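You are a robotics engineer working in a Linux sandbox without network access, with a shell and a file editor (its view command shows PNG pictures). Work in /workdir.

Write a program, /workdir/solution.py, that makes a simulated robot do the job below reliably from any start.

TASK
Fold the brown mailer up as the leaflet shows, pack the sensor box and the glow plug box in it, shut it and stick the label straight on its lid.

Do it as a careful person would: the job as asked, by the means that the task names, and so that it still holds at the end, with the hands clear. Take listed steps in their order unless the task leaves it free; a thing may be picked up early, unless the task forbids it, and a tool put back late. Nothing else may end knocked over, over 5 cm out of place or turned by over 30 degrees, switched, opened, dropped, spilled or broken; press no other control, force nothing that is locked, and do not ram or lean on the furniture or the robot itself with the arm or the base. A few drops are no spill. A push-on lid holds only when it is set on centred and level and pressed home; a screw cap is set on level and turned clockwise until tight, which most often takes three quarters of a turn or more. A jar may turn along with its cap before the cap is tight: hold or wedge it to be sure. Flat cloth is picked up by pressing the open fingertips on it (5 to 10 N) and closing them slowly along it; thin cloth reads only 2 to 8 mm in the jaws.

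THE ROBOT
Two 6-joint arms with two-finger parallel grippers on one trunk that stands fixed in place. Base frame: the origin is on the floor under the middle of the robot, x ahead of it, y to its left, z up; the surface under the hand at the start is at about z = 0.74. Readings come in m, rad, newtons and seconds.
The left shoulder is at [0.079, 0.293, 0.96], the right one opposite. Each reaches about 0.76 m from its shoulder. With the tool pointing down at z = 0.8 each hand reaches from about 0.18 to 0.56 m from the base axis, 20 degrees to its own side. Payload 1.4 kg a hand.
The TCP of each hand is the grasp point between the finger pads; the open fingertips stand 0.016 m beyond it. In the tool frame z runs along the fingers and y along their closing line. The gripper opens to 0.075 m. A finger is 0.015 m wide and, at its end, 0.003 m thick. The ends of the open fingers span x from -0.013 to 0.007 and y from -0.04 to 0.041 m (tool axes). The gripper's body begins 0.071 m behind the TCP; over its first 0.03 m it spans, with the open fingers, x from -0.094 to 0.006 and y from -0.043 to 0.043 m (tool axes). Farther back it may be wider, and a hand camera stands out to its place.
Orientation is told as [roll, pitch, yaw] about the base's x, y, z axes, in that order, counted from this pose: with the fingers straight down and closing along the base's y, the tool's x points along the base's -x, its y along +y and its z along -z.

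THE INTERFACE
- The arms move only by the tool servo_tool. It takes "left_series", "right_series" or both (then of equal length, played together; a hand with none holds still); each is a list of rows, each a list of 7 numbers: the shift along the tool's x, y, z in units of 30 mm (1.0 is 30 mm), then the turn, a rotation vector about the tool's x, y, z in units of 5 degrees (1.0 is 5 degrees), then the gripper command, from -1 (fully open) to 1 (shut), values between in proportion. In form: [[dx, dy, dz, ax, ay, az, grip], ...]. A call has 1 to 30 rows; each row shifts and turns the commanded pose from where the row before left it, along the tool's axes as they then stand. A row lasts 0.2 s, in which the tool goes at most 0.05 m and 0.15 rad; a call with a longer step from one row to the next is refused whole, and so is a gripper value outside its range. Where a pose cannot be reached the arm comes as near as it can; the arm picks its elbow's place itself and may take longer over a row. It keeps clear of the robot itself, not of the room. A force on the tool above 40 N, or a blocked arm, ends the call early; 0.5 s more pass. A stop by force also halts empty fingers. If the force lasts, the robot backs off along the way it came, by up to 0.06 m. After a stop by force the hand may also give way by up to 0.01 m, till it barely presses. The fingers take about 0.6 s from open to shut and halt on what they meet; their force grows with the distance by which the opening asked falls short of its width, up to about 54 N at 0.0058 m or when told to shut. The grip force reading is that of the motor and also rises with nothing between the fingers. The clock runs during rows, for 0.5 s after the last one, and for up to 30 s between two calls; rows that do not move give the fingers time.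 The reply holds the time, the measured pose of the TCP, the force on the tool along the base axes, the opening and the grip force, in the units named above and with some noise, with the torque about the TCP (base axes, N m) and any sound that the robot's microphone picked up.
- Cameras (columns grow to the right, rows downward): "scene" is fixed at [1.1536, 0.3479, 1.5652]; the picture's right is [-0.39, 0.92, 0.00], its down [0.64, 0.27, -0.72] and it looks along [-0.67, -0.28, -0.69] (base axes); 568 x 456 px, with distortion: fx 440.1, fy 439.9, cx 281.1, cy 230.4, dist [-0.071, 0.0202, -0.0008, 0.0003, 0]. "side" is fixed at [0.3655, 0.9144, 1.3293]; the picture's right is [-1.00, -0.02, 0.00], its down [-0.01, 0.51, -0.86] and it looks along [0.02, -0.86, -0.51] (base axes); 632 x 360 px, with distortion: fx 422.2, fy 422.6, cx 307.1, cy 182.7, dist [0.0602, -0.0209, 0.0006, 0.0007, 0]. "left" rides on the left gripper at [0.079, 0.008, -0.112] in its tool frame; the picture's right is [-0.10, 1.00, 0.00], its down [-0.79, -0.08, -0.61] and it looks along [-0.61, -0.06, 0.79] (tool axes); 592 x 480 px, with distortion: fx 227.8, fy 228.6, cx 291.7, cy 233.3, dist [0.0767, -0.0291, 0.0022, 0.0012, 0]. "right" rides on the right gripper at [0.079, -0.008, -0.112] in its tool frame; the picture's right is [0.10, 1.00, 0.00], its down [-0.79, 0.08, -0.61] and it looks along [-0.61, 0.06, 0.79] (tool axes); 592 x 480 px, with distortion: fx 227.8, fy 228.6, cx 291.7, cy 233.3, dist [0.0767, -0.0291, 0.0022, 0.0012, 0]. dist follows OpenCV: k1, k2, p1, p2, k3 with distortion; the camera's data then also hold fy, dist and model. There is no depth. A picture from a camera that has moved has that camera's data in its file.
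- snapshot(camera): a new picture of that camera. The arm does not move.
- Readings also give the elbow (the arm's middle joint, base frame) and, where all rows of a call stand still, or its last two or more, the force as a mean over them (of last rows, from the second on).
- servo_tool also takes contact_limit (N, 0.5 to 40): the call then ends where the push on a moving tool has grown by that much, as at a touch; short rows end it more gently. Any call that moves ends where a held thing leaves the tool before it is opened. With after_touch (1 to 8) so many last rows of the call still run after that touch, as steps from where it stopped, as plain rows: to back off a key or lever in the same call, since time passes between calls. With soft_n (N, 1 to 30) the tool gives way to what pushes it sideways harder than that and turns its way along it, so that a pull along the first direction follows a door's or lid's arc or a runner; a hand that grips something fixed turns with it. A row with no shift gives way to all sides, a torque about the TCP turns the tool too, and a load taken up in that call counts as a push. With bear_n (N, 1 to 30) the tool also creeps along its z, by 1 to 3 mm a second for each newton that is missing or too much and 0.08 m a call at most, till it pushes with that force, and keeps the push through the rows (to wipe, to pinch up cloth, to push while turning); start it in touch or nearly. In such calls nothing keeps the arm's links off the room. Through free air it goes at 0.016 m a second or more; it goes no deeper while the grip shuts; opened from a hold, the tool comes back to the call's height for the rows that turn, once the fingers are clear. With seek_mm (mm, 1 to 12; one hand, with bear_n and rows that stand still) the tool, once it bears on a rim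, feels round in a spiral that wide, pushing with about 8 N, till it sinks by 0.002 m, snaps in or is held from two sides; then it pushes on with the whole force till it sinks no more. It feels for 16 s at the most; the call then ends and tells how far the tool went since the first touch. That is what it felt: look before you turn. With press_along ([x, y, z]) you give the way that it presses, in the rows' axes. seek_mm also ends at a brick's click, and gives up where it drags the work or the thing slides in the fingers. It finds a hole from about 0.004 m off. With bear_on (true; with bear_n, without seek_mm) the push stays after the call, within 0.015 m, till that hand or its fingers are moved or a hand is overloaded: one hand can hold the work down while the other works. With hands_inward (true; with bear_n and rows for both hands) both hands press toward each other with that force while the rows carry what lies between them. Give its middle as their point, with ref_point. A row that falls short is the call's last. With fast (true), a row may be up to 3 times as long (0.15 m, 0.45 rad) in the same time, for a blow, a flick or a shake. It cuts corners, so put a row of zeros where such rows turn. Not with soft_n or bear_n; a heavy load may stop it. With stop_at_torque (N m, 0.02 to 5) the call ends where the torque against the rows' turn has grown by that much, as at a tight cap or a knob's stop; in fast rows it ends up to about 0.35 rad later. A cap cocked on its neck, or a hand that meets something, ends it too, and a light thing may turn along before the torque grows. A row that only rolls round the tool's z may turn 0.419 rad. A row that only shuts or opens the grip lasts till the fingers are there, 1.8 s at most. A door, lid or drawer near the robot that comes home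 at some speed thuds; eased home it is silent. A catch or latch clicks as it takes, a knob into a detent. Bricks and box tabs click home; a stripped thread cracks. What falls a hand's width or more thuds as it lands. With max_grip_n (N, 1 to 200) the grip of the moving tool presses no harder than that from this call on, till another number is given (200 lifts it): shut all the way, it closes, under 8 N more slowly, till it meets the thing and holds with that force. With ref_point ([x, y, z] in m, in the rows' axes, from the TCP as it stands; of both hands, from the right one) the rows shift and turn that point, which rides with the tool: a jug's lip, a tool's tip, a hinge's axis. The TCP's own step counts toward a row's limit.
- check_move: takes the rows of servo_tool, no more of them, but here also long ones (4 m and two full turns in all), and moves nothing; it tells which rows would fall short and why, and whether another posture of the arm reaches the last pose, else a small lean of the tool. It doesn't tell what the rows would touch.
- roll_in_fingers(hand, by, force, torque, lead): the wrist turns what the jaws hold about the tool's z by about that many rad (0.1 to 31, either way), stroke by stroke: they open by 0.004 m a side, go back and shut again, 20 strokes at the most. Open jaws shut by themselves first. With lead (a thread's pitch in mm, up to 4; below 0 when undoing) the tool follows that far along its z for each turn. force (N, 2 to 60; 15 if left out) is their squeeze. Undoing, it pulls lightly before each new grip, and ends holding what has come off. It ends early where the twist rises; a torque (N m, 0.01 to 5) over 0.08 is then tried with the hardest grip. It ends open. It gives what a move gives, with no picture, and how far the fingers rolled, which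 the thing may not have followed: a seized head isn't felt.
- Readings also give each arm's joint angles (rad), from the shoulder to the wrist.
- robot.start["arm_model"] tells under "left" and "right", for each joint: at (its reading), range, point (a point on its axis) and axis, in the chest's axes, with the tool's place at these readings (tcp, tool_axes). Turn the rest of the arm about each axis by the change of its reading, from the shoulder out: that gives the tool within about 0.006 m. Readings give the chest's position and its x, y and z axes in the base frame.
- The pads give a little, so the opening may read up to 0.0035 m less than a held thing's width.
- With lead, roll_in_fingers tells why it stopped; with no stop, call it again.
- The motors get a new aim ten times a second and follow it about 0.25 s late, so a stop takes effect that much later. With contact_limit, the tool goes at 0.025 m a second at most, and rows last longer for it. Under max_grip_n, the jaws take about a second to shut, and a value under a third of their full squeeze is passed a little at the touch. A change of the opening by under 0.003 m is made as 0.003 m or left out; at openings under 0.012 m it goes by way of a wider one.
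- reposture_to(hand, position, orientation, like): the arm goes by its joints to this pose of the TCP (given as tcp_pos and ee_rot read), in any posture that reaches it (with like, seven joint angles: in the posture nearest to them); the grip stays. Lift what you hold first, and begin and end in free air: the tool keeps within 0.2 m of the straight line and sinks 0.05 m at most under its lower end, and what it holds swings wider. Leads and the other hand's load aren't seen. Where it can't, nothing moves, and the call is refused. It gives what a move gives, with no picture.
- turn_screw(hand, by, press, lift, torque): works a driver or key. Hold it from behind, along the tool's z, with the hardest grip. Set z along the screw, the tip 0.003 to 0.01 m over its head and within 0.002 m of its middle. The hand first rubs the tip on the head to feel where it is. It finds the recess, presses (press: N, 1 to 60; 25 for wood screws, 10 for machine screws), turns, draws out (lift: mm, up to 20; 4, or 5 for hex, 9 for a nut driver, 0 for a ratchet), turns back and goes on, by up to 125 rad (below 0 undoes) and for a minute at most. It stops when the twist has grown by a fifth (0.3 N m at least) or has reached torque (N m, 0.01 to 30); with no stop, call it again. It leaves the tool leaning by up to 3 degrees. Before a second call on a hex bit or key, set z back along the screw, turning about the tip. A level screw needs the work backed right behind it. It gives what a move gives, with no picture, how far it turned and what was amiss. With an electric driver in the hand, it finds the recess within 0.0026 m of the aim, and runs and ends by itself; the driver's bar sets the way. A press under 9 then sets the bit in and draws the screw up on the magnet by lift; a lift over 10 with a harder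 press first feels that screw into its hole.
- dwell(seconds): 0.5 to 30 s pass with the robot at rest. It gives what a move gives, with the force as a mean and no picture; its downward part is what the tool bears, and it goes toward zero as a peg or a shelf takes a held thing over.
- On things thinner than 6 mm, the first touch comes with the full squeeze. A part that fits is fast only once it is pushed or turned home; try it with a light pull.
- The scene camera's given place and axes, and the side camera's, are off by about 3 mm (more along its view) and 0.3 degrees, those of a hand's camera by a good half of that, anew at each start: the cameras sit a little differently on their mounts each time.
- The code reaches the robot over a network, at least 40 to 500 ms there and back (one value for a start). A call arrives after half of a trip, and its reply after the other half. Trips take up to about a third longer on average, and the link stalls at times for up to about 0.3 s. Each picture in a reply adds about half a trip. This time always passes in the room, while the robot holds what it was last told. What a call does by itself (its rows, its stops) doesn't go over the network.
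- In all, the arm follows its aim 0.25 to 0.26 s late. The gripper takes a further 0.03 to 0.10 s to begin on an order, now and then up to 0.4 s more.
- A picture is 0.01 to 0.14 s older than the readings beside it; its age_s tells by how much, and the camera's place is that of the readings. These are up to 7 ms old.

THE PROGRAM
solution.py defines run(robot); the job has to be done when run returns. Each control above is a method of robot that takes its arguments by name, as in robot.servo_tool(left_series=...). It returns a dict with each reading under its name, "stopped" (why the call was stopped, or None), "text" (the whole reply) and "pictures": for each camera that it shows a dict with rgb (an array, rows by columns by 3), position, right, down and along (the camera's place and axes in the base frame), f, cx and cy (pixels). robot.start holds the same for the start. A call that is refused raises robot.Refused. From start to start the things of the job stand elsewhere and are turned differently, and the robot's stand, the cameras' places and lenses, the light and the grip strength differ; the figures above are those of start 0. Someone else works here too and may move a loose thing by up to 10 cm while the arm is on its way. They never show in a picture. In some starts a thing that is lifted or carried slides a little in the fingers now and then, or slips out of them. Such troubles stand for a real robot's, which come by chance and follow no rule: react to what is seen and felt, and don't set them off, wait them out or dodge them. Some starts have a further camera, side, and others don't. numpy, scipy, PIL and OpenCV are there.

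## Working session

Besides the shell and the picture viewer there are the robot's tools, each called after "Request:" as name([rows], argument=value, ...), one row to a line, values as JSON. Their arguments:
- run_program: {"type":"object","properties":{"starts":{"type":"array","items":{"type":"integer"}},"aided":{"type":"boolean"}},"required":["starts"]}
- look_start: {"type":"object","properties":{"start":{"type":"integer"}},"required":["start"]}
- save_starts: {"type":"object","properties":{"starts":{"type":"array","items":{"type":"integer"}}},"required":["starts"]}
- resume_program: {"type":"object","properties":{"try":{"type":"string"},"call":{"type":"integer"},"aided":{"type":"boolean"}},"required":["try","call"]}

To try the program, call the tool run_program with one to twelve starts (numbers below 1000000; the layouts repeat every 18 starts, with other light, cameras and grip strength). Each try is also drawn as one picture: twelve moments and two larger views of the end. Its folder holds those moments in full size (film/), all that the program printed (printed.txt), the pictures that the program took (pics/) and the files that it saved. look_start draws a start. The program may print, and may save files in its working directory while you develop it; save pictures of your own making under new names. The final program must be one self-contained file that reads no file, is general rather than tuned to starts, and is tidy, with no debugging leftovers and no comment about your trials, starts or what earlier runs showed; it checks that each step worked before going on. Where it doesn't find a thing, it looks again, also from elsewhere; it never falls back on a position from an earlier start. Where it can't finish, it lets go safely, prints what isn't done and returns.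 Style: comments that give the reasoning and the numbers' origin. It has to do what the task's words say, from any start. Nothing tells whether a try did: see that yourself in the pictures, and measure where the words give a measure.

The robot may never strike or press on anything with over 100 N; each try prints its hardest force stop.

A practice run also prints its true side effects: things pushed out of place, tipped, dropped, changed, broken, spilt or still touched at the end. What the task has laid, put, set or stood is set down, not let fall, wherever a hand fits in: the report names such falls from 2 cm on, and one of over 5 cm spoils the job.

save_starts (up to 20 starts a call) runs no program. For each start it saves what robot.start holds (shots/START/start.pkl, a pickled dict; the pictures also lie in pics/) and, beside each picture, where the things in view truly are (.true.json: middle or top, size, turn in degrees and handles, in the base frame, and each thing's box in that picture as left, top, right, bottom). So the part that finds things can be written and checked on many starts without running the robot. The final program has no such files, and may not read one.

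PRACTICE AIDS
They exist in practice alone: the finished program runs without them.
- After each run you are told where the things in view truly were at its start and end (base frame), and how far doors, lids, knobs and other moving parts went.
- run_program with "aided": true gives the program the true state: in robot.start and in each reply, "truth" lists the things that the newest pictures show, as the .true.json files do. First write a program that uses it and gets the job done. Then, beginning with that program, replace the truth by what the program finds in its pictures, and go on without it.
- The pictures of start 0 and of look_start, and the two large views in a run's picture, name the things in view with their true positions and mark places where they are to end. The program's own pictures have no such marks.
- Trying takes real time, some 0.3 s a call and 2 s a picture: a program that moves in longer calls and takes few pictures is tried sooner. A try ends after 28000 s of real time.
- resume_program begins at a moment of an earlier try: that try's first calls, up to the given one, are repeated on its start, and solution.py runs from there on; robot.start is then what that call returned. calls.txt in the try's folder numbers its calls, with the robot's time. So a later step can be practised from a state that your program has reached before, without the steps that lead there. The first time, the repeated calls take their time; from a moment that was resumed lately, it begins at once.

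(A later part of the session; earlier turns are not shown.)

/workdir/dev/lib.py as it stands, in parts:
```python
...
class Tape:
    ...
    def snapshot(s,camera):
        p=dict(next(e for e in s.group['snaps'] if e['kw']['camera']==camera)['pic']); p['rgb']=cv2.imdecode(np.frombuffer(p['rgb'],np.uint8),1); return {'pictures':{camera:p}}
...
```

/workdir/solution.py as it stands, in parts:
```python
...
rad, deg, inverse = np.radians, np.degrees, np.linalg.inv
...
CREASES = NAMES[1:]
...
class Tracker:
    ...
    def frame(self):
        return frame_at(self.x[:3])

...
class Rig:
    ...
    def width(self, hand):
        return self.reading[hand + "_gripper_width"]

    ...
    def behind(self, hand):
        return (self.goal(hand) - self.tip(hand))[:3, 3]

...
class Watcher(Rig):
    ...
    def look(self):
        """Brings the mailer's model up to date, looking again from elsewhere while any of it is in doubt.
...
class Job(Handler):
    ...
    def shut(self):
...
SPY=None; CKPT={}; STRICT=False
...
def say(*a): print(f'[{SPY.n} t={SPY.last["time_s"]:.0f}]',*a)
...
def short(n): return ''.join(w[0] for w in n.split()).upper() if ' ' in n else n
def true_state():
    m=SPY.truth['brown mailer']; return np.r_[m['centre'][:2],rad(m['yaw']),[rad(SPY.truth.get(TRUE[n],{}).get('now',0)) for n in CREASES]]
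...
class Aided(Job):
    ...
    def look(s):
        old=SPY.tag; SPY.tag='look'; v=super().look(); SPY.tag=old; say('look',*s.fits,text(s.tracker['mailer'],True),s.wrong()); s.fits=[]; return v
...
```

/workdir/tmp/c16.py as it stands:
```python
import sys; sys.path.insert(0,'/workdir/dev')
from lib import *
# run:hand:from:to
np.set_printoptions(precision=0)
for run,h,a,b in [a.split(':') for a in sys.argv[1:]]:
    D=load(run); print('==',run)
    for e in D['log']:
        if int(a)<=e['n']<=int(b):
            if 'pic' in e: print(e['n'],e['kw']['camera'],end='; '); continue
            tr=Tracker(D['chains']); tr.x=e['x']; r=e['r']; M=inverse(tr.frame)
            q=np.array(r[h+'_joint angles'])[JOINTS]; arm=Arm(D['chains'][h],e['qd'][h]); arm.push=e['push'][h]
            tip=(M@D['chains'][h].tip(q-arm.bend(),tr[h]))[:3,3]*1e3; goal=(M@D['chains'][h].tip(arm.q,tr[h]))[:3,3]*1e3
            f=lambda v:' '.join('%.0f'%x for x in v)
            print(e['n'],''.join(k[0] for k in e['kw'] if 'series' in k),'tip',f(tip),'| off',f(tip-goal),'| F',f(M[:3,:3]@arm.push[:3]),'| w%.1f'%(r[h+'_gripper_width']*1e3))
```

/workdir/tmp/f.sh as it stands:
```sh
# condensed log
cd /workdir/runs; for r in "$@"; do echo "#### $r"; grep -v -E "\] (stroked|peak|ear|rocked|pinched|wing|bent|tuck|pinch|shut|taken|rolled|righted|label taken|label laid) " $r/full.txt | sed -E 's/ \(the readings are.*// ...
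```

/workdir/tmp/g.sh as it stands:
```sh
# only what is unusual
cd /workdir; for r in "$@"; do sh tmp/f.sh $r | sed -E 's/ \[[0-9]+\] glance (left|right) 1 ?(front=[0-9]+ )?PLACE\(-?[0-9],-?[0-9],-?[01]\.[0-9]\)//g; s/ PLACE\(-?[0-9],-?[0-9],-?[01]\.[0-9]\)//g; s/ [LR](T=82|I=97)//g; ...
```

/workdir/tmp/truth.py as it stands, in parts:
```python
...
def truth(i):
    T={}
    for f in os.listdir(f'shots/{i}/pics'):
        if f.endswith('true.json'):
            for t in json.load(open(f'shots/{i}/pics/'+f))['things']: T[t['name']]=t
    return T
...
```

```bash
cd /workdir && cat tmp/c19.py; cat dev/x10.py; cat dev/harness.py; cat dev/build.py; cat dev/sub.py
```

```text
import sys; sys.path.insert(0,'/workdir/dev')
from lib import *
# replay looks: run call...
D=load(sys.argv[1]); g=Job(Tape(D)); tr=g.tracker; ims=[]
Tracker.note=lambda s,*a: abs(a[1]-a[2])>7 and print('  sweep %s %.0f -> %.0f lead %.1f doubt %.1f'%a)
for n in map(int,sys.argv[2:]):
    G=next(G for G in groups(D) if G['n']>=n); ck=max((s for s in D['ckpt'].values() if s['n']<=n),key=lambda s:s['n']); g.__dict__.update(ck['extra']); tr.locked=set(ck['locked'])
    e=G['snaps'][0]; tr.x,tr.cov=e['x'].copy(),e['cov'].copy(); x0=tr['mailer'].copy(); V=[g.view(c) for c in wind(g,G)]
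    ims+=[overlay(v,x0,0.7) for v in V]+[overlay(v,x0,0.7,1) for v in V]
    print(n,'%.2f'%tr.follow(V,tr['mailer'][:3]+NEARBY),{short(c):round(tr.angle(c)) for c in CREASES if c not in tr.locked})
grid(ims,len(V))
def experiment(g):
    stages=g.stages()
    try:
        if RESUME:
            while not g.pending(stages[:1]): del stages[0]
        else: g.survey(); say('cal',*g.fits,text(g.tracker['mailer']),g.wrong(),'easel',place_of(inverse(g.things['easel'][0]))*[1e3,1e3,57.3]); g.fits=[]
        if STAGES: del stages[STAGES:]
        g.work(stages)
    except Failed as e: shout('FAILED',e,[s.what for s in g.pending(stages)][:1])
    g.withdraw(); g.park_both(); shout('finished',SPY.n,SPY.last['time_s'])

# ================= DEV HARNESS =================
import pickle, base64, traceback, zlib
np.set_printoptions(precision=1,suppress=True,linewidth=200)
class Spy:
    def __init__(s,robot):
        s.r=robot; s.start=robot.start; s.n=0; s.log=[]; s.truth={}; s.seen={}; s.last=robot.start; s.rig=None; s.tag=''
        s.note(robot.start)
    def note(s,r):
        for t in r.get('truth') or []: s.truth[t['name']]=t; s.seen[t['name']]=s.n
    def __getattr__(s,name):
        f=getattr(s.r,name)
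        if name=='Refused': return f
        def call(**kw):
            s.n+=1
            r=f(**kw)
            e=dict(n=s.n,name=name,kw=kw,tag=s.tag,r={k:v for k,v in r.items() if k not in('pictures','text','truth')})
            if name=='snapshot':
                c=kw['camera']; p=dict(r['pictures'][c]); p['rgb']=cv2.imencode('.png',np.asarray(p['rgb']))[1].tobytes(); e['pic']=p; e['truth']=r.get('truth'); s.note(r)
                e['q']={h:np.array(s.last[h+'_joint angles'])[JOINTS] for h in HANDS}; e['w']={h:s.last[h+'_gripper_width'] for h in HANDS}
            elif 'time_s' in r:
                s.last=r
                x=[f'{k}: {v}' for k,v in r.items() if k not in s.start and 'allow' not in k and 'mean force' not in k and 'stops so far' not in k and not k.startswith('stopped in') and k not in('truth','pictures','text')]
                if r['stopped'] or x: print(f'   [{s.n}] !!',r['stopped'] or '',*x)
                if STRICT and (r['stopped'] and 'force' in r['stopped'] or any('out of reach' in k for k in r)): s.log.append(e); raise RuntimeError('short')
            if s.rig is not None:
                e['x']=s.rig.tracker.x.copy(); e['qd']={h:s.rig.arms[h].q.copy() for h in HANDS}; e['lead']={h:s.rig.arms[h].lead.copy() for h in HANDS}; e['push']={h:s.rig.arms[h].push.copy() for h in HANDS}
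                if name=='snapshot': e['cov']=s.rig.tracker.cov.astype('f8').copy()
            s.log.append(e)
            return r
        return call
SPY=None; CKPT={}; STRICT=False
import builtins
OUT=open('full.txt','w')
def print(*a): builtins.print(*a,file=OUT,flush=True)
def shout(*a): print(*a); builtins.print(*a)
def say(*a): print(f'[{SPY.n} t={SPY.last["time_s"]:.0f}]',*a)
def dump_state(g):
    d={k:v for k,v in g.__dict__.items() if k not in('robot','chains','arms','tracker','reading','fixed_cameras','film','show','taken_at') and not callable(v)}
    return dict(n=SPY.n,x=g.tracker.x.copy(),cov=g.tracker.cov.copy(),locked=set(g.tracker.locked),arms={h:{k:(v.copy() if hasattr(v,'copy') else v) for k,v in a.__dict__.items() if k!='chain'} for h,a in g.arms.items()},
                model=SPY.model,chest=SPY.chest,cams=g.fixed_cameras,extra=pickle.loads(pickle.dumps(d)),reading={k:v for k,v in SPY.last.items() if k not in('pictures','truth')},truth=dict(SPY.truth))
def ckpt(g,name,quiet=False):
    CKPT[name]=dump_state(g)
    if not quiet: print(f'== ckpt {name} call {SPY.n} t={SPY.last["time_s"]:.0f}')
TRUE={n:'brown mailer '+{'front':'front wall','back':'back wall','tuck':'tuck flap'}.get(n,n).replace('outer','outer wall').replace('inner','inner wall').replace('top','wall top').replace('wing','lid wing') for n in CREASES}
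def short(n): return ''.join(w[0] for w in n.split()).upper() if ' ' in n else n
def true_state():
    m=SPY.truth['brown mailer']; return np.r_[m['centre'][:2],rad(m['yaw']),[rad(SPY.truth.get(TRUE[n],{}).get('now',0)) for n in CREASES]]
LAST=np.zeros(3+len(CREASES))
def text(x,diff=False):
    keep=np.abs(x-LAST)>0.05 if diff else np.abs(x)>0.035
    t=(f'({x[0]*1000:.0f},{x[1]*1000:.0f},{deg(x[2]):.0f}) ' if not diff or np.abs((x-LAST)[:3]*[1,1,0.1]).max()>0.003 else '')
    if diff:
        LAST[3:][keep[3:]]=x[3:][keep[3:]]
        if t: LAST[:3]=x[:3]
    return t+' '.join(f'{short(n)}={deg(a):.0f}' for n,a,k in zip(CREASES,x[3:],keep[3:]) if k)
def true_text():
    m=SPY.truth.get('brown mailer')
    return text(true_state(),True)+(f" TILT {m['tilt']} z {m['centre'][2]}" if m['tilt'] else '') if m else ''
def peek(g,*cams,tag=''):
    old=SPY.tag; SPY.tag=tag or old
    for c in cams or ('scene',): SPY.snapshot(camera=c)
    SPY.tag=old; say(tag,'|',true_text())
def where(g,h,tag=''):
    M=inverse(g.tracker.frame); a=apply(M,g.tip(h)[:3,3])*1000; b=apply(M,g.goal(h)[:3,3])*1000
    say(tag,h,'at',a,'off',a-b,'F',M[:3,:3]@g.force(h),'w %.1f'%(g.width(h)*1000))
def run(robot):
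    global SPY
    SPY=Spy(robot)
    st=min(pickle.loads(zlib.decompress(base64.b64decode(RESUME))),key=lambda s:abs(s['reading']['time_s']-robot.start['time_s'])+100*np.abs(np.subtract(s['reading']['left_tcp_pos'],robot.start['left_tcp_pos'])).sum()) if RESUME else None
    if st:
        SPY.start=dict(st['reading']); SPY.start.update(arm_model=st['model'],pictures={c:None for c in st['cams']}); SPY.start['chest position']=st['chest']; SPY.n=st['n']; SPY.last=SPY.start; SPY.truth=st['truth']
    SPY.model=SPY.start['arm_model']; SPY.chest=SPY.start['chest position']
    g=make(SPY); SPY.rig=g
    if st:
        g.tracker.x=st['x']; g.tracker.cov=st['cov']; g.tracker.locked=st['locked']; g.__dict__.update(st['extra'])
        for h in HANDS: g.arms[h].__dict__.update(st['arms'][h])
    try: experiment(g)
    except Exception: shout(traceback.format_exc(limit=-3))
    ckpt(g,'end')
    pickle.dump(dict(log=SPY.log,ckpt=CKPT,model=SPY.model,chest=SPY.chest,start=None if st else robot.start),open('log.pkl','wb'))
class Aided(Job):
    """the real job, with the truth (if any) printed beside what it found"""
    film=()
    def wrong(s):
        if 'brown mailer' not in SPY.truth: return ''
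        tr=s.tracker; x=true_state(); d=tr['mailer']-x; d[2]=wrap(d[2]); m=SPY.truth['brown mailer']
        t=' PLACE(%.0f,%.0f,%.1f)'%(d[0]*1e3,d[1]*1e3,deg(d[2])) if np.linalg.norm(d[:2])>0.007 or abs(d[2])>rad(1.8) else ''
        return t+''.join(f' !{short(c)}={tr.angle(c):.0f}({deg(a):.0f})' for c,a,b in zip(CREASES,x[3:],d[3:]) if abs(b)>rad(6) and c not in tr.locked and SPY.n-SPY.seen.get(TRUE[c],0)<5)+(f" TILT {m['tilt']}" if m['tilt'] else '')
    def look(s):
        old=SPY.tag; SPY.tag='look'; v=super().look(); SPY.tag=old; say('look',*s.fits,text(s.tracker['mailer'],True),s.wrong()); s.fits=[]; return v
    def glance(s,h):
        old=SPY.tag; SPY.tag='glance'; n=SPY.n; super().glance(h); SPY.tag=old
        if SPY.n>n+1 or 'PLACE' in s.wrong(): say('glance',h,SPY.n-n,text(s.tracker['mailer'],True),s.wrong())
    def peer(s,h,target,*a):
        ok=super().peer(h,target,*a); say('PEER',h,target*1000,ok); return ok
    def find_box(s,n,views=None):
        SPY.tag='box'; super().find_box(n,views); t=SPY.truth.get(n); F=s.tracker.frame@shifted(frame_at(s.packed[n]),-TABLE*Z) if n in s.packed else inverse(s.things[n][0]); p=s.packed.get(n,place_of(F))
        say(n[:4],'in'*(n in s.packed),'(%.0f,%.0f,%.0f)'%(*p[:2]*1e3,deg(p[2])),'err (%.0f,%.0f,%.0f)'%(*(F[:2,3]-t['centre'][:2])*1e3,wrap(deg(place_of(F)[2])-t['yaw'],180)) if t else '')
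    def find_label(s,views=None):
        SPY.tag='label'; super().find_label(views); t=SPY.truth.get('label'); p=place_of(inverse(s.things['feeder'][0]))
        say('label (%.0f,%.0f,%.0f)'%(*p[:2]*1e3,deg(p[2])),'err (%.0f,%.0f,%.0f)'%(*(p[:2]-t['centre'][:2])*1e3,wrap(deg(p[2])-t['yaw'],360)) if t else '')
    def check_label(s): super().check_label(); shout('label on lid',None if s.label is None else s.label*[1e3,1e3,57.3])
    fits=[]
    show=None
    def trace(s,label,az=None,el=None):
        if label.startswith(('==','to ')): return print(' ',label)
        if label.startswith(('look ','cal ')): s.fits=s.fits+[label.split(' ',1)[1].replace(' floor','')]; return
        if s.show is not None and not label.startswith(s.show): return
        M=s.tracker.frame[:3,:3].T; t=''
        for h in HANDS:
            if 0.01<np.abs(s.arms[h].push[:3]).max() and abs(s.arms[h].push[2]+HOLD_N)>0.01: t+=f" {h[0]} off{-M@s.behind(h)*1000} F{M@s.arms[h].push[:3]} "
        t+=' w%.1f/%.1f'%(s.width('left')*1000,s.width('right')*1000)
        if az is not None:
            old=SPY.tag; SPY.tag=label
            for c in s.film: SPY.snapshot(camera=c)
            SPY.tag=old; t+=' | '+true_text()
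        say(label,t.replace('[ ','[').replace('  ',' '))
    def attempt(s,step,later): ckpt(s,str(SPY.n),True); super().attempt(step,later)
def make(robot):
    P=robot.start['pictures']
    if not RESUME and any(abs(P['scene']['position'][0]-x)<1e-4 for x in NOSIDE): P.pop('side',None); shout('NO SIDE')
    return (Aided if AIDED else Job)(robot)
AIDED=True
import sys,glob,pickle,base64,zlib,re,os
# build.py exp.py [run call]...   |  build.py final
src=''.join(open(f).read() for f in sorted(glob.glob('/workdir/src/*.py')))
def state(run,ck):
    D=pickle.load(open(f'/workdir/runs/{run}/log.pkl','rb'))
    if ck in D['ckpt']: return D['ckpt'][ck]
    G={}; exec(src,G); np=G['np']; n=int(ck); st=max((s for s in D['ckpt'].values() if s['n']<=n),key=lambda s:s['n'])
    for e in D['log']:
        if not st['n']<e['n']<=n: continue
        if e['name']=='snapshot': st['cov']=e['cov']; st['truth'].update({t['name']:t for t in e['truth'] or []})
        elif 'time_s' in e['r']: st['reading']=e['r']
        st['x']=e['x']
        for h,a in st['arms'].items():
            if h+'_series' in e['kw']: a['width']=(1-e['kw'][h+'_series'][-1][6])/2*0.075
            arm=G['Arm'](G['Chain'](D['model'][h],np.array(D['chest'])),e['qd'][h]); arm.push=e['push'][h]
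            a.update(q=e['qd'][h],lead=e['lead'][h],push=e['push'][h],aim=arm.chain.tip(arm.wound(arm.knot)+e['lead'][h]))
    st['n']=n; return st
if sys.argv[1]!='final':
    open('/workdir/solution.py','w').write('def run(robot): print("BUILD FAILED")\n')
    sts=[state(*p) for p in zip(sys.argv[2::2],sys.argv[3::2])]; print('resume',[s['n'] for s in sts])
    res=base64.b64encode(zlib.compress(pickle.dumps(sts))).decode() if sts else ''
    src+=open('/workdir/dev/harness.py').read()+open(sys.argv[1]).read()+f'\nNOSIDE={[float(pickle.load(open(f"/workdir/shots/{s}/start.pkl","rb"))["pictures"]["scene"]["position"][0]) for s in os.environ.get("NOSIDE","").split()]}\nSTAGES={os.environ.get("STAGES",0)}\nRESUME={res!r}\n'
else:
    src=re.sub(r' *self\.trace\(.*\n','',src).replace('    def trace(self, *a, **k):\n        pass\n\n','')
compile(src,'solution.py','exec')
open('/workdir/solution.py','w').write(src)
def sub(path,*pairs):
    s=open('/workdir/'+path).read()
    for a,b in zip(pairs[::2],pairs[1::2]):
        if '...' in a and a not in s:
            p,q=a.split('...'); assert s.count(p)==1,(s.count(p),p); i=s.index(p); j=s.index(q,i+len(p)); s=s[:i]+b+s[j:]   # up to, not including, q
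        else: assert s.count(a)==1,(s.count(a),a); s=s.replace(a,b)
    open('/workdir/'+path,'w').write(s)
```

```bash
cd /workdir && sed -n '/packing the glow/,/making room/p' runs/066_start100/full.txt | cut -c1-260; python3 tmp/c16.py 066_start100:left:604:632
```

```text
  == packing the glow plug box
  to [412.5  60. ] -50 room 1.30
[597 t=958] look 0.96 (410,61,-50) LW=1 
[601 t=970] glow  (486,511,120) err (-1,8,-0)
[605 t=978] glow  (487,506,120) err (0,3,-0)
   [613] !! stopped in row 2 (left hand): the held thing left the tool; the commanded pose is now the measured one
[613 t=993] taken 1 0  w19.8/31.7
packing the glow plug box: a box keeps slipping out of the hand
[621 t=1003] look 0.94 front=85 lid=3 
[622 t=1010] PEER left [410.   60.4 740. ] True
[626 t=1015] PEER left [383.2 240.  740. ] True
[629 t=1015] glow  (483,510,120) err (-0,11,0)
  == packing the glow plug box
[633 t=1024] glow  (482,503,121) err (-1,4,1)
[640 t=1037] taken 1 0  w29.2/31.7
[656 t=1057] look 0.95 front=88  !lid=5(-2)
[656 t=1057] glow in (-9,2,-1) err (-2,3,-1)
  == making room for the second box
== 066_start100
604 side; 605 left; 606 l tip -286 346 30 | off 2 -2 -2 | F 0 0 0 | w60.5
607 l tip -288 344 26 | off 1 -4 -6 | F -0 0 1 | w60.5
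608 l tip -288 344 27 | off 0 -3 -5 | F -0 0 2 | w60.5
609 l tip -288 344 4 | off 0 -4 -3 | F 0 0 0 | w60.5
610 l tip -289 345 2 | off -0 -3 -5 | F -0 0 1 | w60.5
611 l tip -289 344 2 | off -0 -3 -5 | F -0 0 2 | w60.5
612 l tip -289 344 1 | off -1 -4 -6 | F -0 0 2 | w29.5
613 l tip -286 345 24 | off 2 -3 -3 | F 0 0 0 | w19.8
614 l tip -181 4 27 | off -2 3 -1 | F 0 0 0 | w0.0
615 l tip -184 6 25 | off -3 2 -2 | F 0 0 0 | w0.0
616 l tip -184 7 25 | off -3 3 -2 | F 0 0 0 | w11.9
617 l tip -180 -3 88 | off 1 1 1 | F 0 0 0 | w11.9
618 scene; 619 side; 620 left; 621 right; 622 l tip -32 6 147 | off -1 1 -1 | F 0 0 0 | w0.0
623 scene; 624 side; 625 left; 626 l tip -226 38 121 | off -3 -0 -1 | F 0 0 0 | w0.0
627 scene; 628 side; 629 left; 630 l tip -299 343 67 | off -2 -2 -1 | F 0 0 0 | w59.8
631 scene; 632 side; 
```

```bash
cd /workdir && sh tmp/g.sh 066_start117 | cut -c1-330; cat tmp/c16.py; cat dev/lib.py
```

```text
#### 066_start117
 [31] label (514,-288,-127) err (-2,7,1) [31] glow (431,295,165) err (-2,9,0) [31] sens (358,418,87) err (-5,8,1) [31] cal 0.98 0.98 0.92 0.97 0.94 0.93 0.98 0.98 0.92 0.96 0.91 0.97 (315,141,150) easel [708.2 118.5 10.7]
 == moving glow plug box out of way [35] glow (449,357,174) err (-4,7,1) [39] glow (449,359,174) err (-4,9,1) [58] look 0.94 (315,141,150) [58] glow (363,510,150) err (-6,9,1)
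 == moving sensor box out of way [62] sens (357,418,86) err (-6,8,-0) [81] look 0.92 [81] sens (469,526,119) err (-7,10,-1)
 == lifting front flap's edge to [387.5 20. ] -25 lifting front flap's edge: arm would touch robot [100] look 0.97 (336,115,131)
 == lifting front flap's edge to [387.5 20. ] -25 [112] look 0.96 (364,75,83) to [387.5 20. ] -25 [117] !! (left hand): force 40 N [124] look 0.96 (385,41,29) to [387.5 20. ] -25 [127] glance left 1 PLACE(-4,10,0.6) [129] glance right 1 PLACE(-4,10,0.5) [139] look 0.97 (390,4,-28) PLACE(-3,10,-0.2) [142] glance left 1 PLACE(-3,1
 == lifting tuck flap's edge [157] glance left 1 PLACE(-4,10,0.6) [170] look 0.95 (393,6,-28) front=11 tuck=17 PLACE(-4,11,0.3)
 == raising back wall [172] glance right 1 PLACE(-3,12,0.5) [177] glance left 1 PLACE(-4,10,0.7) [223] look 0.90 (394,4,-27) front=12 back=84 LBE=-7 RBE=-7 PLACE(-3,10,-0.2)
 == raising front wall [260] look 0.89 (394,4,-27) front=87 LFE=-12 RFE=-14 PLACE(-3,10,-0.1)
 == lifting right inner flap's edge to [475. 80.] -70 [263] glance left 1 PLACE(-3,11,0.2) [278] look 0.96 (477,79,-70) back=81 PLACE(-3,10,0.6) [281] glance right 1 PLACE(-4,10,0.8) [294] look 0.95 (476,81,-71) RI=16 PLACE(-3,10,0.7)
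 == lifting left inner flap's edge [297] glance left 1 PLACE(-5,10,0.6) [310] look 0.93 (473,80,-73) LI=16 RI=13 PLACE(-3,11,0.3)
 == folding left front ear [312] glance right 1 RFE=-11 PLACE(-5,11,0.5) [321] glance left 1 PLACE(-1,10,1.2) [342] look 0.94 (468,81,-72) LFE=83 RI=12 PLACE(-3,12,0.7)
 == folding left back ear [345] glance left 1 RI=16 PLACE(-5,10,0.7) [368] look 0.93 (467,80,-72) LBE=80 PLACE(-3,11,-0.3)
 == rolling left wall [370] glance left 1 LBE=85 PLACE(-4,10,-0.4) [382] glance left 1 (468,78,-72) back=85 lid=-3 RW=-3 [412] !! heard: click, click [420] look 0.89 (466,79,-72) back=88 LO=90 LT=80 LI=89 PLACE(-3,10,0.3) !LI=89(99) [424] look 0.90 LFE=90 LBE=90 PLACE(-3,10,0.3)
 == folding right front ear [439] glance right 1 (470,77,-73) PLACE(-3,10,0.2) [461] look 0.87 (471,76,-73) lid=-0 RFE=80 !RFE=80(88)
 == folding right back ear !RFE=80(88) to [437.5 100. ] -100 room 1.16 !RFE=80(88) [482] look 0.92 (435,101,-100) RW=-0 PLACE(-4,10,-0.4) !RFE=80(88) [485] glance left 1 PLACE(-4,11,-0.2) !RFE=79(88) [491] glance right 1 PLACE(-4,11,0.4) [512] look 0.86 (435,100,-101) RBE=85 PLACE(-4,10,0.3)
 == rolling right wall [514] glance right 1 PLACE(-3,10,0.1) [548] !! (right hand): held thing left tool; commanded pose is now measured one [551] !! heard: click, click [560] look 0.94 (435,102,-101) tuck=14 RO=90 RT=92 RI=95 PLACE(-4,11,-0.2) !RT=92(80) [564] look 0.95 LW=-3 RBE=90 PLACE(-4,11,-0.2)
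 == packing glow plug box to [412.5 100. ] -45 [590] look 0.98 (410,102,-45) LW=1 PLACE(-3,10,0.4) [594] glow (363,510,150) err (-6,9,1) [605] glance left 1 PLACE(-3,11,0.2) [618] look 0.98 lid=3 PLACE(-3,11,-0.1) [618] glow in (-9,-1,-0) err (-4,9,-0)
 == making room for second box [620] glance left 1 PLACE(-2,13,0.2) [630] look 0.96 (414,107,-45) PLACE(-3,11,0.4) !lid=4(-2) [630] glow in (-11,-28,0) err (-5,10,1)
 == packing sensor box [634] sens (470,526,121) err (-6,10,1) [638] sens (471,524,120) err (-5,8,0) [649] glance left 1 PLACE(-2,12,0.6) !lid=4(-2) [662] look 0.95 back=85 PLACE(-3,11,0.4) !lid=5(-2) [662] sens in (-11,23,-0) err (-4,9,0)
 == bending tuck to [375. 140.] -80 room 0.85 [682] look 0.95 (371,139,-80) PLACE(-4,10,0.5) [684] glance left 1 PLACE(-3,10,0.5) [694] glance right 1 back=88 [710] look 0.97 (368,141,-80) tuck=50 PLACE(-4,10,-0.5)
 == folding right wing [712] glance right 1 PLACE(-4,10,-0.1) [733] look 0.96 (368,141,-80) tuck=45 RW=93 PLACE(-3,10,-0.4)
 == folding left wing [737] glance left 1 PLACE(-3,10,-0.0) [739] glance right 1 PLACE(-5,11,-0.2) [749] glance left 1 (366,137,-81) TILT 1 [769] look 0.93 (368,139,-80) tuck=39 LW=95 RW=93 PLACE(-4,10,-0.2)
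 == shutting lid to [375. 60.] -105 [776] glance right 1 PLACE(-5,11,-0.6) [794] look 0.98 (375,58,-105) [838] look 0.99 (376,58,-105) back=92 lid=87 tuck=90 LW=89 RW=90 PLACE(-3,10,0.1) !LW=89(97) !RW=90(96) [842] look 0.99 PLACE(-3,10,0.1)
 == sticking label on [847] label (512,-288,-128) err (-4,7,-0) [858] glance right 1 (377,58,-105) lid=85 LW=90 RW=90 PLACE(-2,10,-0.3) !lid=85(92) [864] glance left 1 PLACE(-5,11,0.1) [873] glance right 1 (377,57,-105) lid=86 LW=90 RW=90 [891] look 1.00 PLACE(-3,10,0.3) label on lid [23.6 2. -0.2] [895] look 0.99 PLACE(-3,10,0.
import sys; sys.path.insert(0,'/workdir/dev')
from lib import *
# run:hand:from:to
np.set_printoptions(precision=0)
for run,h,a,b in [a.split(':') for a in sys.argv[1:]]:
    D=load(run); print('==',run)
    for e in D['log']:
        if int(a)<=e['n']<=int(b):
            if 'pic' in e: print(e['n'],e['kw']['camera'],end='; '); continue
            tr=Tracker(D['chains']); tr.x=e['x']; r=e['r']; M=inverse(tr.frame)
            q=np.array(r[h+'_joint angles'])[JOINTS]; arm=Arm(D['chains'][h],e['qd'][h]); arm.push=e['push'][h]
            tip=(M@D['chains'][h].tip(q-arm.bend(),tr[h]))[:3,3]*1e3; goal=(M@D['chains'][h].tip(arm.q,tr[h]))[:3,3]*1e3
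            f=lambda v:' '.join('%.0f'%x for x in v)
            print(e['n'],''.join(k[0] for k in e['kw'] if 'series' in k),'tip',f(tip),'| off',f(tip-goal),'| F',f(M[:3,:3]@arm.push[:3]),'| w%.1f'%(r[h+'_gripper_width']*1e3))
import glob, pickle, sys, json, os
sys.path.insert(0,'/workdir/tmp')
for _f in sorted(glob.glob('/workdir/src/*.py')): exec(compile(open(_f).read(),_f,'exec'))
np.set_printoptions(precision=2,suppress=True,linewidth=200)
def draw(view,state,sc=1):
    im=cv2.resize(view.rgb[:,:,::-1],None,fx=sc,fy=sc,interpolation=cv2.INTER_CUBIC); poses=panel_poses(state)
    frames = np.array([poses[name] for name in NAMES])[RIM_OWNER]
    P = np.einsum("nij,nj->ni", frames[:, :3, :3], RIM_PLACE) + frames[:, :3, 3]
    hid=panel_hits(np.array(list(poses.values())),view.eye,P).min(0)<-0.003
    for uv in view.project(P[~hid]): cv2.circle(im,tuple((((uv+0.5)*sc-0.5)*8).astype(int)),4,(255,0,0),-1,cv2.LINE_AA,3)
    return im
def grid(ims,cols,out='/workdir/tmp/a.png'):
    H=max(i.shape[0] for i in ims);W=max(i.shape[1] for i in ims)
    ims=[cv2.copyMakeBorder(np.ascontiguousarray(i),0,H-i.shape[0],0,W-i.shape[1],0) for i in ims]
    while len(ims)%cols: ims.append(np.zeros_like(ims[0]))
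    cv2.imwrite(out,np.vstack([np.hstack(ims[i:i+cols]) for i in range(0,len(ims),cols)]))
def load(run):
    D=pickle.load(open(f'/workdir/runs/{run}/log.pkl','rb'))
    D['chains']={h:Chain(D['model'][h],np.array(D['chest'])) for h in HANDS}
    D['snaps']=[e for e in D['log'] if 'pic' in e]
    return D
def getview(D,e):
    p=dict(e['pic']); p['rgb']=cv2.imdecode(np.frombuffer(p['rgb'],np.uint8),1)
    v=View(e['kw']['camera'],p,e['q'].get(e['kw']['camera'])); tr=Tracker(D['chains']); tr.x=e['x'].copy(); tr.cov=e['cov'].copy(); tr.place(v); v.widths=e['w']
    return v,tr
TRUE={n:'brown mailer '+{'front':'front wall','back':'back wall','tuck':'tuck flap'}.get(n,n).replace('outer','outer wall').replace('inner','inner wall').replace('top','wall top').replace('wing','lid wing') for n in CREASES}
def short(n): return ''.join(w[0] for w in n.split()).upper() if ' ' in n else n
def groups(D):
    """runs of consecutive snapshots with the true state"""
    out=[]; T={t['name']:t for t in (D['start'] or {}).get('truth') or []} if D.get('start') else dict(min(D['ckpt'].values(),key=lambda s:s['n'])['truth'])
    for e in D['snaps']:
        if not(out and out[-1]['n']==e['n']-1 and out[-1]['tag']==e['tag'] and e['kw']['camera'] not in [s['kw']['camera'] for s in out[-1]['snaps']]): out.append(dict(snaps=[],tag=e['tag'],fresh=set()))
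        g=out[-1]; g['snaps'].append(e); g['n']=e['n']; T={**T,**{t['name']:t for t in e['truth'] or []}}; g['fresh']|={t['name'] for t in e['truth'] or []}; g['T']=T; m=T['brown mailer']
        g['true']=np.r_[m['centre'][:2],rad(m['yaw']),[rad(T.get(TRUE[n],{}).get('now',0)) for n in CREASES]]
    return out
class Tape:
    """a robot that only hands out logged pictures"""
    Refused=RuntimeError
    def __init__(s,D):
        s.start=dict(D['start'] or min(D['ckpt'].values(),key=lambda s:s['n'])['reading']); s.start.update(arm_model=D['model']); s.start['chest position']=D['chest']; s.start.setdefault('pictures',{'scene':0,'side':0})
    def snapshot(s,camera):
        p=dict(next(e for e in s.group['snaps'] if e['kw']['camera']==camera)['pic']); p['rgb']=cv2.imdecode(np.frombuffer(p['rgb'],np.uint8),1); return {'pictures':{camera:p}}
def wind(g,group):
    g.robot.group=group; e=group['snaps'][0]; g.reading={}
    for h in HANDS:
        g.reading[h+'_joint angles']=np.insert(e['q'][h],2,0); g.reading[h+'_gripper_width']=e['w'][h]; a=g.arms[h]; a.q=e['q'][h].copy(); a.push=np.r_[e['push'][h],0,0,0][:6] if 'push' in e else np.zeros(6)
    return [e['kw']['camera'] for e in group['snaps']]
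def true_things(g,T):
    t=T.get('label feeder')
    if t: g.things['feeder']=block(frame_at([*t['centre'][:2],rad(t['yaw'])])@pose(mm(0,-43,75)),mm(-62,-42,-75),mm(62,105,12))
def overlay(v,state,sc=0.62,mode=0):
    im=draw(v,state) if mode==0 else cv2.applyColorMap(((v.card+1)*127).astype('u1'),cv2.COLORMAP_VIRIDIS)
    m=np.isfinite(v.pick(v.screen,np.stack(np.meshgrid(np.arange(v.width),np.arange(v.height)),-1)/4)); im[m]=im[m]*0.8+[0,0,50]
    return cv2.resize(im[::-1,::-1] if v.camera in HANDS else im,None,fx=sc,fy=sc,interpolation=cv2.INTER_AREA)
class Shot:
    Refused=RuntimeError
    def __init__(s,st):
        s.start=pickle.load(open(f'/workdir/shots/{st}/start.pkl','rb')); s.T={}
        for f in glob.glob(f'/workdir/shots/{st}/pics/*.true.json'):
            d=json.load(open(f)); s.T.update({t['name']:t for t in (d if isinstance(d,list) else d.get('things') or d.get('truth'))})
def gaze(v,c,half,W,H=None,im=None):
    H=H or W; f=unit(c-v.eye); r=unit(np.cross(f,Z)); d=np.cross(f,r); g=np.stack(np.meshgrid(np.linspace(-1,1,W),np.linspace(-1,1,H)*H/W),-1)*half/np.linalg.norm(c-v.eye)
    uv=v.project(v.eye+f+g[...,:1]*r+g[...,1:]*d).astype('f4'); return cv2.remap(v.rgb[:,:,::-1].copy() if im is None else im,uv[...,0],uv[...,1],cv2.INTER_CUBIC)
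```

```bash
cd /workdir && sed -n '/bending the tuck/,$p' runs/066_start112/full.txt | cut -c1-220 | head -50; python3 tmp/c16.py 066_start112:right:786:830
```

```text
  == bending the tuck
  to [375. 140.] -80 room 0.83
[668 t=887] look 0.95 (370,141,-80)  
[687 t=913] bent  w2.4/2.1 | (366,146,-79) tuck=16 LI=101
[695 t=919] look 0.93 (366,141,-80) lid=-6 tuck=51 LI=97 
  == folding the right wing
   [709] !!  the left forearm leant on something, up to 5 N: 
   [712] !!  the left forearm leant on something, up to 9 N: 
[712 t=940] wing  w2.4/22.3 | (367,146,-79) LI=101
   [713] !!  the left forearm leant on something, up to 7 N: 
[718 t=951] look 0.93 (365,141,-80) LI=97 RW=96 
  == folding the left wing
[734 t=972] glance left 1 (364,138,-82) back=90 lid=-2  PLACE(-4,-6,-0.2) TILT 2
[749 t=986] wing  w20.1/2.6 | (368,144,-82) LI=101 TILT 2 z 0.743
[755 t=997] look 0.95 (365,139,-82) tuck=43 LW=88 LI=97  !LW=88(97) TILT 1
  == shutting the lid
  to [375.  60.] -105 room 1.30
[780 t=1024] look 0.95 (371,59,-105) LW=97 RW=91 
[782 t=1028] glance left 1   PLACE(-1,-7,0.1)
[813 t=1059] tuck 10  l off[0.5 0.9 2.5] F[ 0.  0. -20.] r off[-2.2 12.9 9.3] F[-4.6 -1.4 -8.8] w2.7/74.6 | (371,65,-105) LI=101 RW=94
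[819 t=1066] tuck  l off[0.3 0.8 2.3] F[ 0.  0. -20.] r off[-13.3  0.7 16.2] F[-1.6 3. -9.4] w2.6/43.1 | 
[825 t=1073] pinch  l off[-33.4 -23. -53.4] F[ 0.  0. -20.] r off[0.6 0.7 -1.1] F[-0.5 1.2 -0.9] w3.8/27.9 | 
[826 t=1076] shut  l off[-33.4 -23. -53.4] F[ 0.  0. -20.] r off[20. -14. -31.8] F[ 0.  0. -11.] w3.8/44.3 | 
[833 t=1108] look 0.90 (391,48,-93) lid=12 tuck=65 LW=90 LI=97  !LW=90(97)
[837 t=1108] look 0.90   !LW=90(97)
  == shutting the lid
  to [375.  40.] -100 room 1.30
shutting the lid: the hands cannot move the mailer where it is needed
[841 t=1108] look 0.90 LW=93 
  == shutting the lid
  to [375.  40.] -100 room 1.30
shutting the lid: the hands cannot move the mailer where it is needed
[845 t=1108] look 0.91 LW=96 
  == shutting the lid
  to [375.  40.] -100 room 1.30
shutting the lid: the hands cannot move the mailer where it is needed
[849 t=1108] look 0.91  
  == shutting the lid
  to [375.  40.] -100 room 1.30
shutting the lid: the hands cannot move the mailer where it is needed
[853 t=1108] look 0.90  
FAILED shutting the lid did not succeed ['shutting the lid']
finished 855 1127.0
== ckpt end call 855 t=1127
== 066_start112
786 l tip 55 -54 95 | off 1 -1 1 | F 0 0 0 | w29.6
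787 r tip 18 77 247 | off 3 -1 -2 | F 0 0 0 | w74.4
788 right; 789 r tip 17 77 221 | off 2 -1 2 | F 0 0 0 | w74.4
790 r tip 16 76 220 | off 1 -2 1 | F -1 0 -1 | w74.4
791 r tip 15 78 219 | off -0 -1 -0 | F -1 1 -1 | w74.4
792 r tip 16 69 207 | off 1 1 -4 | F -1 1 -1 | w74.4
793 r tip 16 68 207 | off 0 0 -4 | F -1 0 -0 | w74.4
794 r tip 14 56 210 | off -1 2 4 | F -0 0 1 | w74.4
795 r tip 14 42 205 | off -1 2 4 | F -1 0 -0 | w74.4
796 r tip 15 41 203 | off -0 1 3 | F -1 0 -1 | w74.3
797 r tip 14 31 198 | off -1 -0 1 | F -1 0 -1 | w74.3
798 r tip 14 24 193 | off -1 0 1 | F -1 0 -1 | w74.3
799 r tip 14 16 189 | off -1 1 1 | F -1 0 -1 | w74.3
800 r tip 14 9 185 | off -1 0 1 | F -1 -0 -1 | w74.3
801 r tip 14 3 182 | off -1 0 2 | F -1 -0 -2 | w74.3
802 r tip 14 -4 177 | off -1 -0 2 | F -1 -0 -2 | w74.3
803 r tip 15 -10 170 | off 0 -2 0 | F -1 0 -2 | w74.4
804 r tip 15 -10 168 | off -1 3 4 | F -1 0 -3 | w74.5
805 r tip 14 -11 167 | off -1 2 3 | F -2 0 -4 | w74.5
806 r tip 14 -12 162 | off -1 3 6 | F -2 0 -4 | w74.5
807 r tip 14 -13 159 | off -1 2 3 | F -2 0 -6 | w74.5
808 r tip 15 -4 163 | off 0 1 6 | F -3 0 -6 | w74.5
809 r tip 16 -3 161 | off 0 1 4 | F -4 1 -8 | w74.5
810 r tip 15 16 164 | off -0 9 7 | F -4 1 -9 | w74.5
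811 r tip 14 14 164 | off -1 7 7 | F -5 0 -9 | w74.5
812 r tip 13 32 165 | off -2 14 9 | F -5 -0 -9 | w74.5
813 r tip 13 31 165 | off -2 13 9 | F -5 -1 -9 | w74.6
814 r tip 7 -1 163 | off -8 -10 16 | F -5 -2 -9 | w49.5
815 r tip 6 -32 140 | off -9 -34 -1 | F -4 0 -9 | w49.1
816 r tip 4 -16 143 | off -11 -12 9 | F -3 4 -8 | w45.8
817 r tip 2 0 146 | off -13 10 19 | F -3 5 -8 | w43.1
818 r tip 1 -3 146 | off -14 7 19 | F -2 4 -9 | w43.1
819 r tip 2 -9 143 | off -13 1 16 | F -2 3 -9 | w43.1
820 r tip 3 -25 131 | off -13 -10 9 | F -1 3 -9 | w43.0
821 r tip 3 -32 120 | off -12 -13 3 | F -1 4 -9 | w39.8
822 r tip 3 -32 115 | off -12 -9 4 | F -0 6 -8 | w39.9
823 r tip 37 -22 84 | off 22 6 -23 | F 0 6 -8 | w36.9
824 r tip 21 -29 92 | off 6 4 -7 | F -1 3 -3 | w33.9
825 r tip 16 -39 91 | off 1 1 -1 | F -1 1 -1 | w27.9
826 r tip 35 -68 36 | off 20 -14 -32 | F 0 0 -11 | w44.3
827  tip 35 -68 36 | off 20 -14 -32 | F 0 0 -11 | w44.3
828 r tip 18 -56 117 | off 3 -2 -0 | F 0 0 0 | w44.3
829 l tip 18 -56 116 | off 3 -2 -1 | F 0 0 0 | w44.3
830 scene; 
```

```bash
cd /workdir && for r in 066_start117 066_start100 065_start104 065_start42; do echo "## $r"; sed -n '/shutting the lid/,/sticking/p' runs/$r/full.txt | cut -c1-160 | grep -v glance; done; ls runs | tail -12
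```

```text
## 066_start117
  == shutting the lid
  to [375.  60.] -105 room 1.30
[794 t=1080] look 0.98 (375,58,-105)   PLACE(-4,9,-0.2)
[821 t=1110] tuck 22  l off[0.3 2.1 2.5] F[ 0.  0. -20.] r off[-0.5 -0.5 0.6] F[1.  0.8 -1. ] w1.4/73.6 | (379,49,-105) RW=96
[824 t=1114] tuck  l off[0.3 2.1 2.5] F[ 0.  0. -20.] r off[-0.5 -2. -0.7] F[0.7 1.4 -1.8] w1.4/43.7 | 
[830 t=1121] pinch  l off[0.3 2.1 2.5] F[ 0.  0. -20.] r off[2.5 0.1 0.2] F[1.3 0.9 -1.1] w1.4/30.6 | 
[831 t=1125] shut  l off[0.3 2.1 2.5] F[ 0.  0. -20.] r off[3.4 -4.3 -5.8] F[ 0.  0. -11.] w1.4/43.0 | 
[838 t=1157] look 0.99 (376,58,-105) back=92 lid=87 tuck=90 LW=89 RW=90  PLACE(-3,10,0.1) !LW=89(97) !RW=90(96)
[842 t=1157] look 0.99   PLACE(-3,10,0.1)
  == sticking the label on
## 066_start100
  == shutting the lid
  to [387.5  60. ] -105 room 1.30
[822 t=1299] look 0.98 (384,60,-105)   !RW=91(98)
[846 t=1332] tuck 21  l off[2.6 -1.9 1.5] F[ 0.  0. -20.] r off[0.1 -1.2 1.6] F[0.1 0.9 -1.1] w2.2/73.4 | RW=98 RT=87 RI=93
[853 t=1341] tuck  l off[2.6 -1.9 1.5] F[ 0.  0. -20.] r off[-1.6 -0.  3.2] F[-1.4 1.8 -5.7] w2.2/43.9 | 
   [854] !! stopped in row 2 (right hand): the held thing left the tool; the commanded pose is now the measured one
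[862 t=1356] pinch  l off[0.7 -2.6 1. ] F[ 0.  0. -20.] r off[2.5 -0.2 -2.6] F[-0.1 0.4 -0.1] w2.2/30.6 | 
[863 t=1360] shut  l off[0.4 -2.6 0.7] F[ 0.  0. -20.] r off[2.4 -0. -5.4] F[ 0.  0. -11.] w2.2/42.8 | 
[870 t=1393] look 0.99 lid=84 tuck=92 LW=90 RW=90 RT=82 RI=97  !lid=84(92) !LW=90(97) !RW=90(98)
[874 t=1393] look 0.99 (387,60,-105)   !lid=84(92)
  == sticking the label on
## 065_start104
  == shutting the lid
[822 t=1120] tuck 12  l off[1.2 -0.1 1. ] F[ 0.  0. -20.] r off[-0.1 -1.1 1.6] F[-0.7 0.3 -1.1] w1.3/74.5 | (370,5,-90) RT=85
[829 t=1126] tuck  l off[0.2 -0.3 1. ] F[ 0.  0. -20.] r off[-3.2 5.5 8.2] F[1.9 -1.1 -6.3] w1.3/58.4 | 
   [831] !! stopped in row 2 (right hand): the held thing left the tool; the commanded pose is now the measured one
[836 t=1135] pinch  l off[1.6 -0.8 1.1] F[ 0.  0. -20.] r off[-0.8 0.7 2.2] F[-1.6 1.3 -0. ] w1.3/28.6 | 
[837 t=1138] shut  l off[1.6 -1.1 0.8] F[ 0.  0. -20.] r off[-1. -3.8 -5.6] F[ 0.  0. -11.] w1.3/44.1 | 
[843 t=1170] look 0.94 (370,-2,-92) front=93 lid=92 tuck=90 LW=90 RW=90 RT=82  !LW=90(97)
[846 t=1170] look 0.94 front=97  !front=97(89)
  == sticking the label on
## 065_start42
  == shutting the lid
[809 t=1016] tuck 12  l off[3. -1.4 0.9] F[ 0.  0. -20.] r off[0. -2.7 0.4] F[0.9 0. -0.2] w2.5/74.4 | (344,-65,-91) LW=98 RW=98 RT=87 RI=93
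[814 t=1022] tuck  l off[2.8 -1.8 0.8] F[ 0.  0. -20.] r off[0.3 -0.1 2.8] F[-1.5 1.5 -5.2] w2.5/45.8 | 
[821 t=1030] pinch  l off[3.1 -2.1 0.6] F[ 0.  0. -20.] r off[1.3 0.2 2.1] F[0.4 -1.7 1.3] w2.5/28.9 | 
[822 t=1034] shut  l off[2.9 -1.9 0.4] F[ 0.  0. -20.] r off[1.9 -5. -6.1] F[ 0.  0. -11.] w2.5/44.5 | 
[829 t=1066] look 0.96 lid=86 tuck=89 LW=90 RW=90 RT=82 RI=97  !LW=90(98) !RW=90(98)
[833 t=1066] look 0.95  
  == sticking the label on
061_start24
061_start29
062_start21
062_start24
063_start32
063_start42
065_start104
065_start42
066_start100
066_start112
066_start116
066_start117
```

```bash
cd /workdir && cat > dev/x11.py <<'E'
def experiment(g):
    g.clamped=None; g.look()
    move=g.move_both
    def filmed(ways,*a,**k):
        ok=move(ways,*a,**k)
        if 'right' in ways:
            SPY.tag='film'
            for c in ('scene','side','left'): SPY.snapshot(camera=c)
            M=g.tracker.frame[:3,:3].T; x=true_state()
            say('off',-M@g.behind('right')*1e3,'F',M@g.arms['right'].push[:3],'w%.0f'%(g.width('right')*1e3),*[f'{short(c)}={deg(x[3+CREASES.index(c)]):.0f}' for c in ('back','lid','tuck','left wing','right wing')],SPY.truth['brown mailer']['tilt'])
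        return ok
    g.move_both=filmed
    g.shut()
E
python3 tmp/c16.py 066_start112:left:770:786; python3 dev/build.py dev/x11.py 066_start112 777 && grep -c "def filmed" solution.py; sed -n 775,782p runs/066_start112/calls.txt | cut -c1-120
```

```text
== 066_start112
770 r tip -199 -38 209 | off -0 -1 -1 | F 0 0 0 | w55.8
771 r tip -241 -144 209 | off 0 -1 -1 | F 0 0 0 | w55.8
772 r tip -241 -144 209 | off 0 -1 -1 | F 0 0 0 | w55.8
773 r tip -241 -144 209 | off 0 -1 -1 | F 0 0 0 | w55.8
774 r tip -241 -144 209 | off 0 -1 -1 | F 0 0 0 | w55.8
775 r tip -241 -144 209 | off 0 -1 -1 | F 0 0 0 | w55.8
776 r tip -241 -144 209 | off 0 -1 -1 | F 0 0 0 | w55.8
777 scene; 778 side; 779 left; 780 right; 781 l tip -117 -3 104 | off -1 2 -2 | F 0 0 0 | w3.8
782 left; 783 l tip -92 -7 74 | off -1 -2 -5 | F 0 0 0 | w3.8
784 l tip -91 -7 75 | off 0 -2 -4 | F -0 0 1 | w3.8
785 l tip -91 -6 76 | off 0 -1 -3 | F -1 0 3 | w3.8
786 l tip -91 -4 73 | off -0 1 2 | F 0 0 -20 | w2.6
resume [777]
1
775 1022.8 s servo_tool
776 1023.9 s servo_tool
777 1024.0 s snapshot
778 1024.3 s snapshot
779 1024.5 s snapshot
780 1024.8 s snapshot
781 1027.9 s servo_tool
782 1028.1 s snapshot
```

Request:
resume_program(try="066_start112", call=777, aided=true)

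```text
start 112: the program ran to its end; ended at 1136 s after 166 calls; force stops 0; side effects: none; picture: runs/067_start112/film.png
truly, at the start (base frame, m): brown mailer middle [0.407, 0.008, 0.741], turned -65.0 degrees; sensor box middle [0.34, 0.43, 0.75], turned -40.0 degrees; brown mailer inside top [0.41, 0.01, 0.743], turned -65.0 degrees; glow plug box middle [0.443, 0.278, 0.749], turned -174.0 degrees; label middle [0.366, -0.357, 0.815], turned -97.0 degrees; brown mailer left inner wall middle [0.323, 0.19, 0.741], turned to 0.0 degrees (shut 90.0, open 0.0); brown mailer left wall top middle [0.338, 0.157, 0.741], turned to 0.0 degrees (shut 90.0, open 0.0); brown mailer left outer wall middle [0.353, 0.123, 0.741], turned to -0.0 degrees (shut 90.0, open 0.0); brown mailer front wall middle [0.327, -0.028, 0.741], turned to 0.0 degrees (shut 90.0, open 0.0); brown mailer left back ear middle [0.437, 0.148, 0.741], turned to 0.0 degrees (shut 90.0, open 0.0); brown mailer right front ear middle [0.376, -0.131, 0.741], turned to -0.0 degrees (shut 90.0, open 0.0); brown mailer left front ear middle [0.281, 0.075, 0.741], turned to -0.0 degrees (shut 90.0, open 0.0); brown mailer left lid wing middle [0.519, 0.178, 0.741], turned to 0.0 degrees (shut 90.0, open 0.0); brown mailer right outer wall middle [0.46, -0.107, 0.741], turned to -0.0 degrees (shut 90.0, open 0.0); brown mailer back wall middle [0.486, 0.045, 0.741], turned to -0.0 degrees (shut 90.0, open 0.0); brown mailer right wall top middle [0.475, -0.14, 0.741], turned to 0.0 degrees (shut 90.0, open 0.0)
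truly, at the end (base frame, m): brown mailer middle [0.412, 0.044, 0.741], turned -90.0 degrees; sensor box middle [0.436, 0.054, 0.753], turned -89.0 degrees; brown mailer inside top [0.416, 0.044, 0.743], turned -90.0 degrees; glow plug box middle [0.381, 0.053, 0.752], turned -91.0 degrees; label middle [0.366, -0.357, 0.815], turned -97.0 degrees; brown mailer left wall top middle [0.411, 0.135, 0.809], turned to 78.9 degrees (shut 90.0, open 0.0); brown mailer left lid wing middle [0.43, 0.124, 0.854], turned to 96.9 degrees (shut 90.0, open 0.0); brown mailer left outer wall middle [0.411, 0.138, 0.775], turned to 89.7 degrees (shut 90.0, open 0.0); brown mailer left inner wall middle [0.411, 0.131, 0.777], turned to 100.4 degrees (shut 90.0, open 0.0); brown mailer left front ear middle [0.381, 0.134, 0.774], turned to 89.5 degrees (shut 90.0, open 0.0); brown mailer front wall middle [0.357, 0.044, 0.775], turned to 89.5 degrees (shut 90.0, open 0.0); brown mailer tuck flap middle [0.414, 0.044, 0.915], turned to 68.5 degrees (shut 90.0, open 0.0); brown mailer lid middle [0.455, 0.045, 0.86], turned to 12.9 degrees (shut 90.0, open 0.0); brown mailer right lid wing middle [0.431, -0.036, 0.854], turned to 94.3 degrees (shut 90.0, open 0.0); brown mailer right wall top middle [0.412, -0.046, 0.809], turned to 84.0 degrees (shut 90.0, open 0.0); brown mailer right front ear middle [0.382, -0.046, 0.774], turned to 89.5 degrees (shut 90.0, open 0.0)
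truly, parts that move: brown mailer left inner wall turns from 90 (shut) to 0 (open) degrees: 0 at the start, 0 to 110.3 on the way, 100.4 at the end; brown mailer left wall top turns from 90 (shut) to 0 (open) degrees: 0 at the start, -0.3 to 87.7 on the way, 78.9 at the end; brown mailer left outer wall turns from 90 (shut) to 0 (open) degrees: -0 at the start, -0.2 to 90.4 on the way, 89.7 at the end; brown mailer front wall turns from 90 (shut) to 0 (open) degrees: 0 at the start, 0 to 147.1 on the way, 89.5 at the end; brown mailer left back ear turns from 90 (shut) to 0 (open) degrees: 0 at the start, -16.2 to 144.5 on the way, 89.5 at the end; brown mailer right front ear turns from 90 (shut) to 0 (open) degrees: -0 at the start, -27.9 to 151.8 on the way, 89.5 at the end; brown mailer left front ear turns from 90 (shut) to 0 (open) degrees: -0 at the start, -27.9 to 145.6 on the way, 89.5 at the end; brown mailer left lid wing turns from 90 (shut) to 0 (open) degrees: 0 at the start, 0 to 163.1 on the way, 96.9 at the end
```

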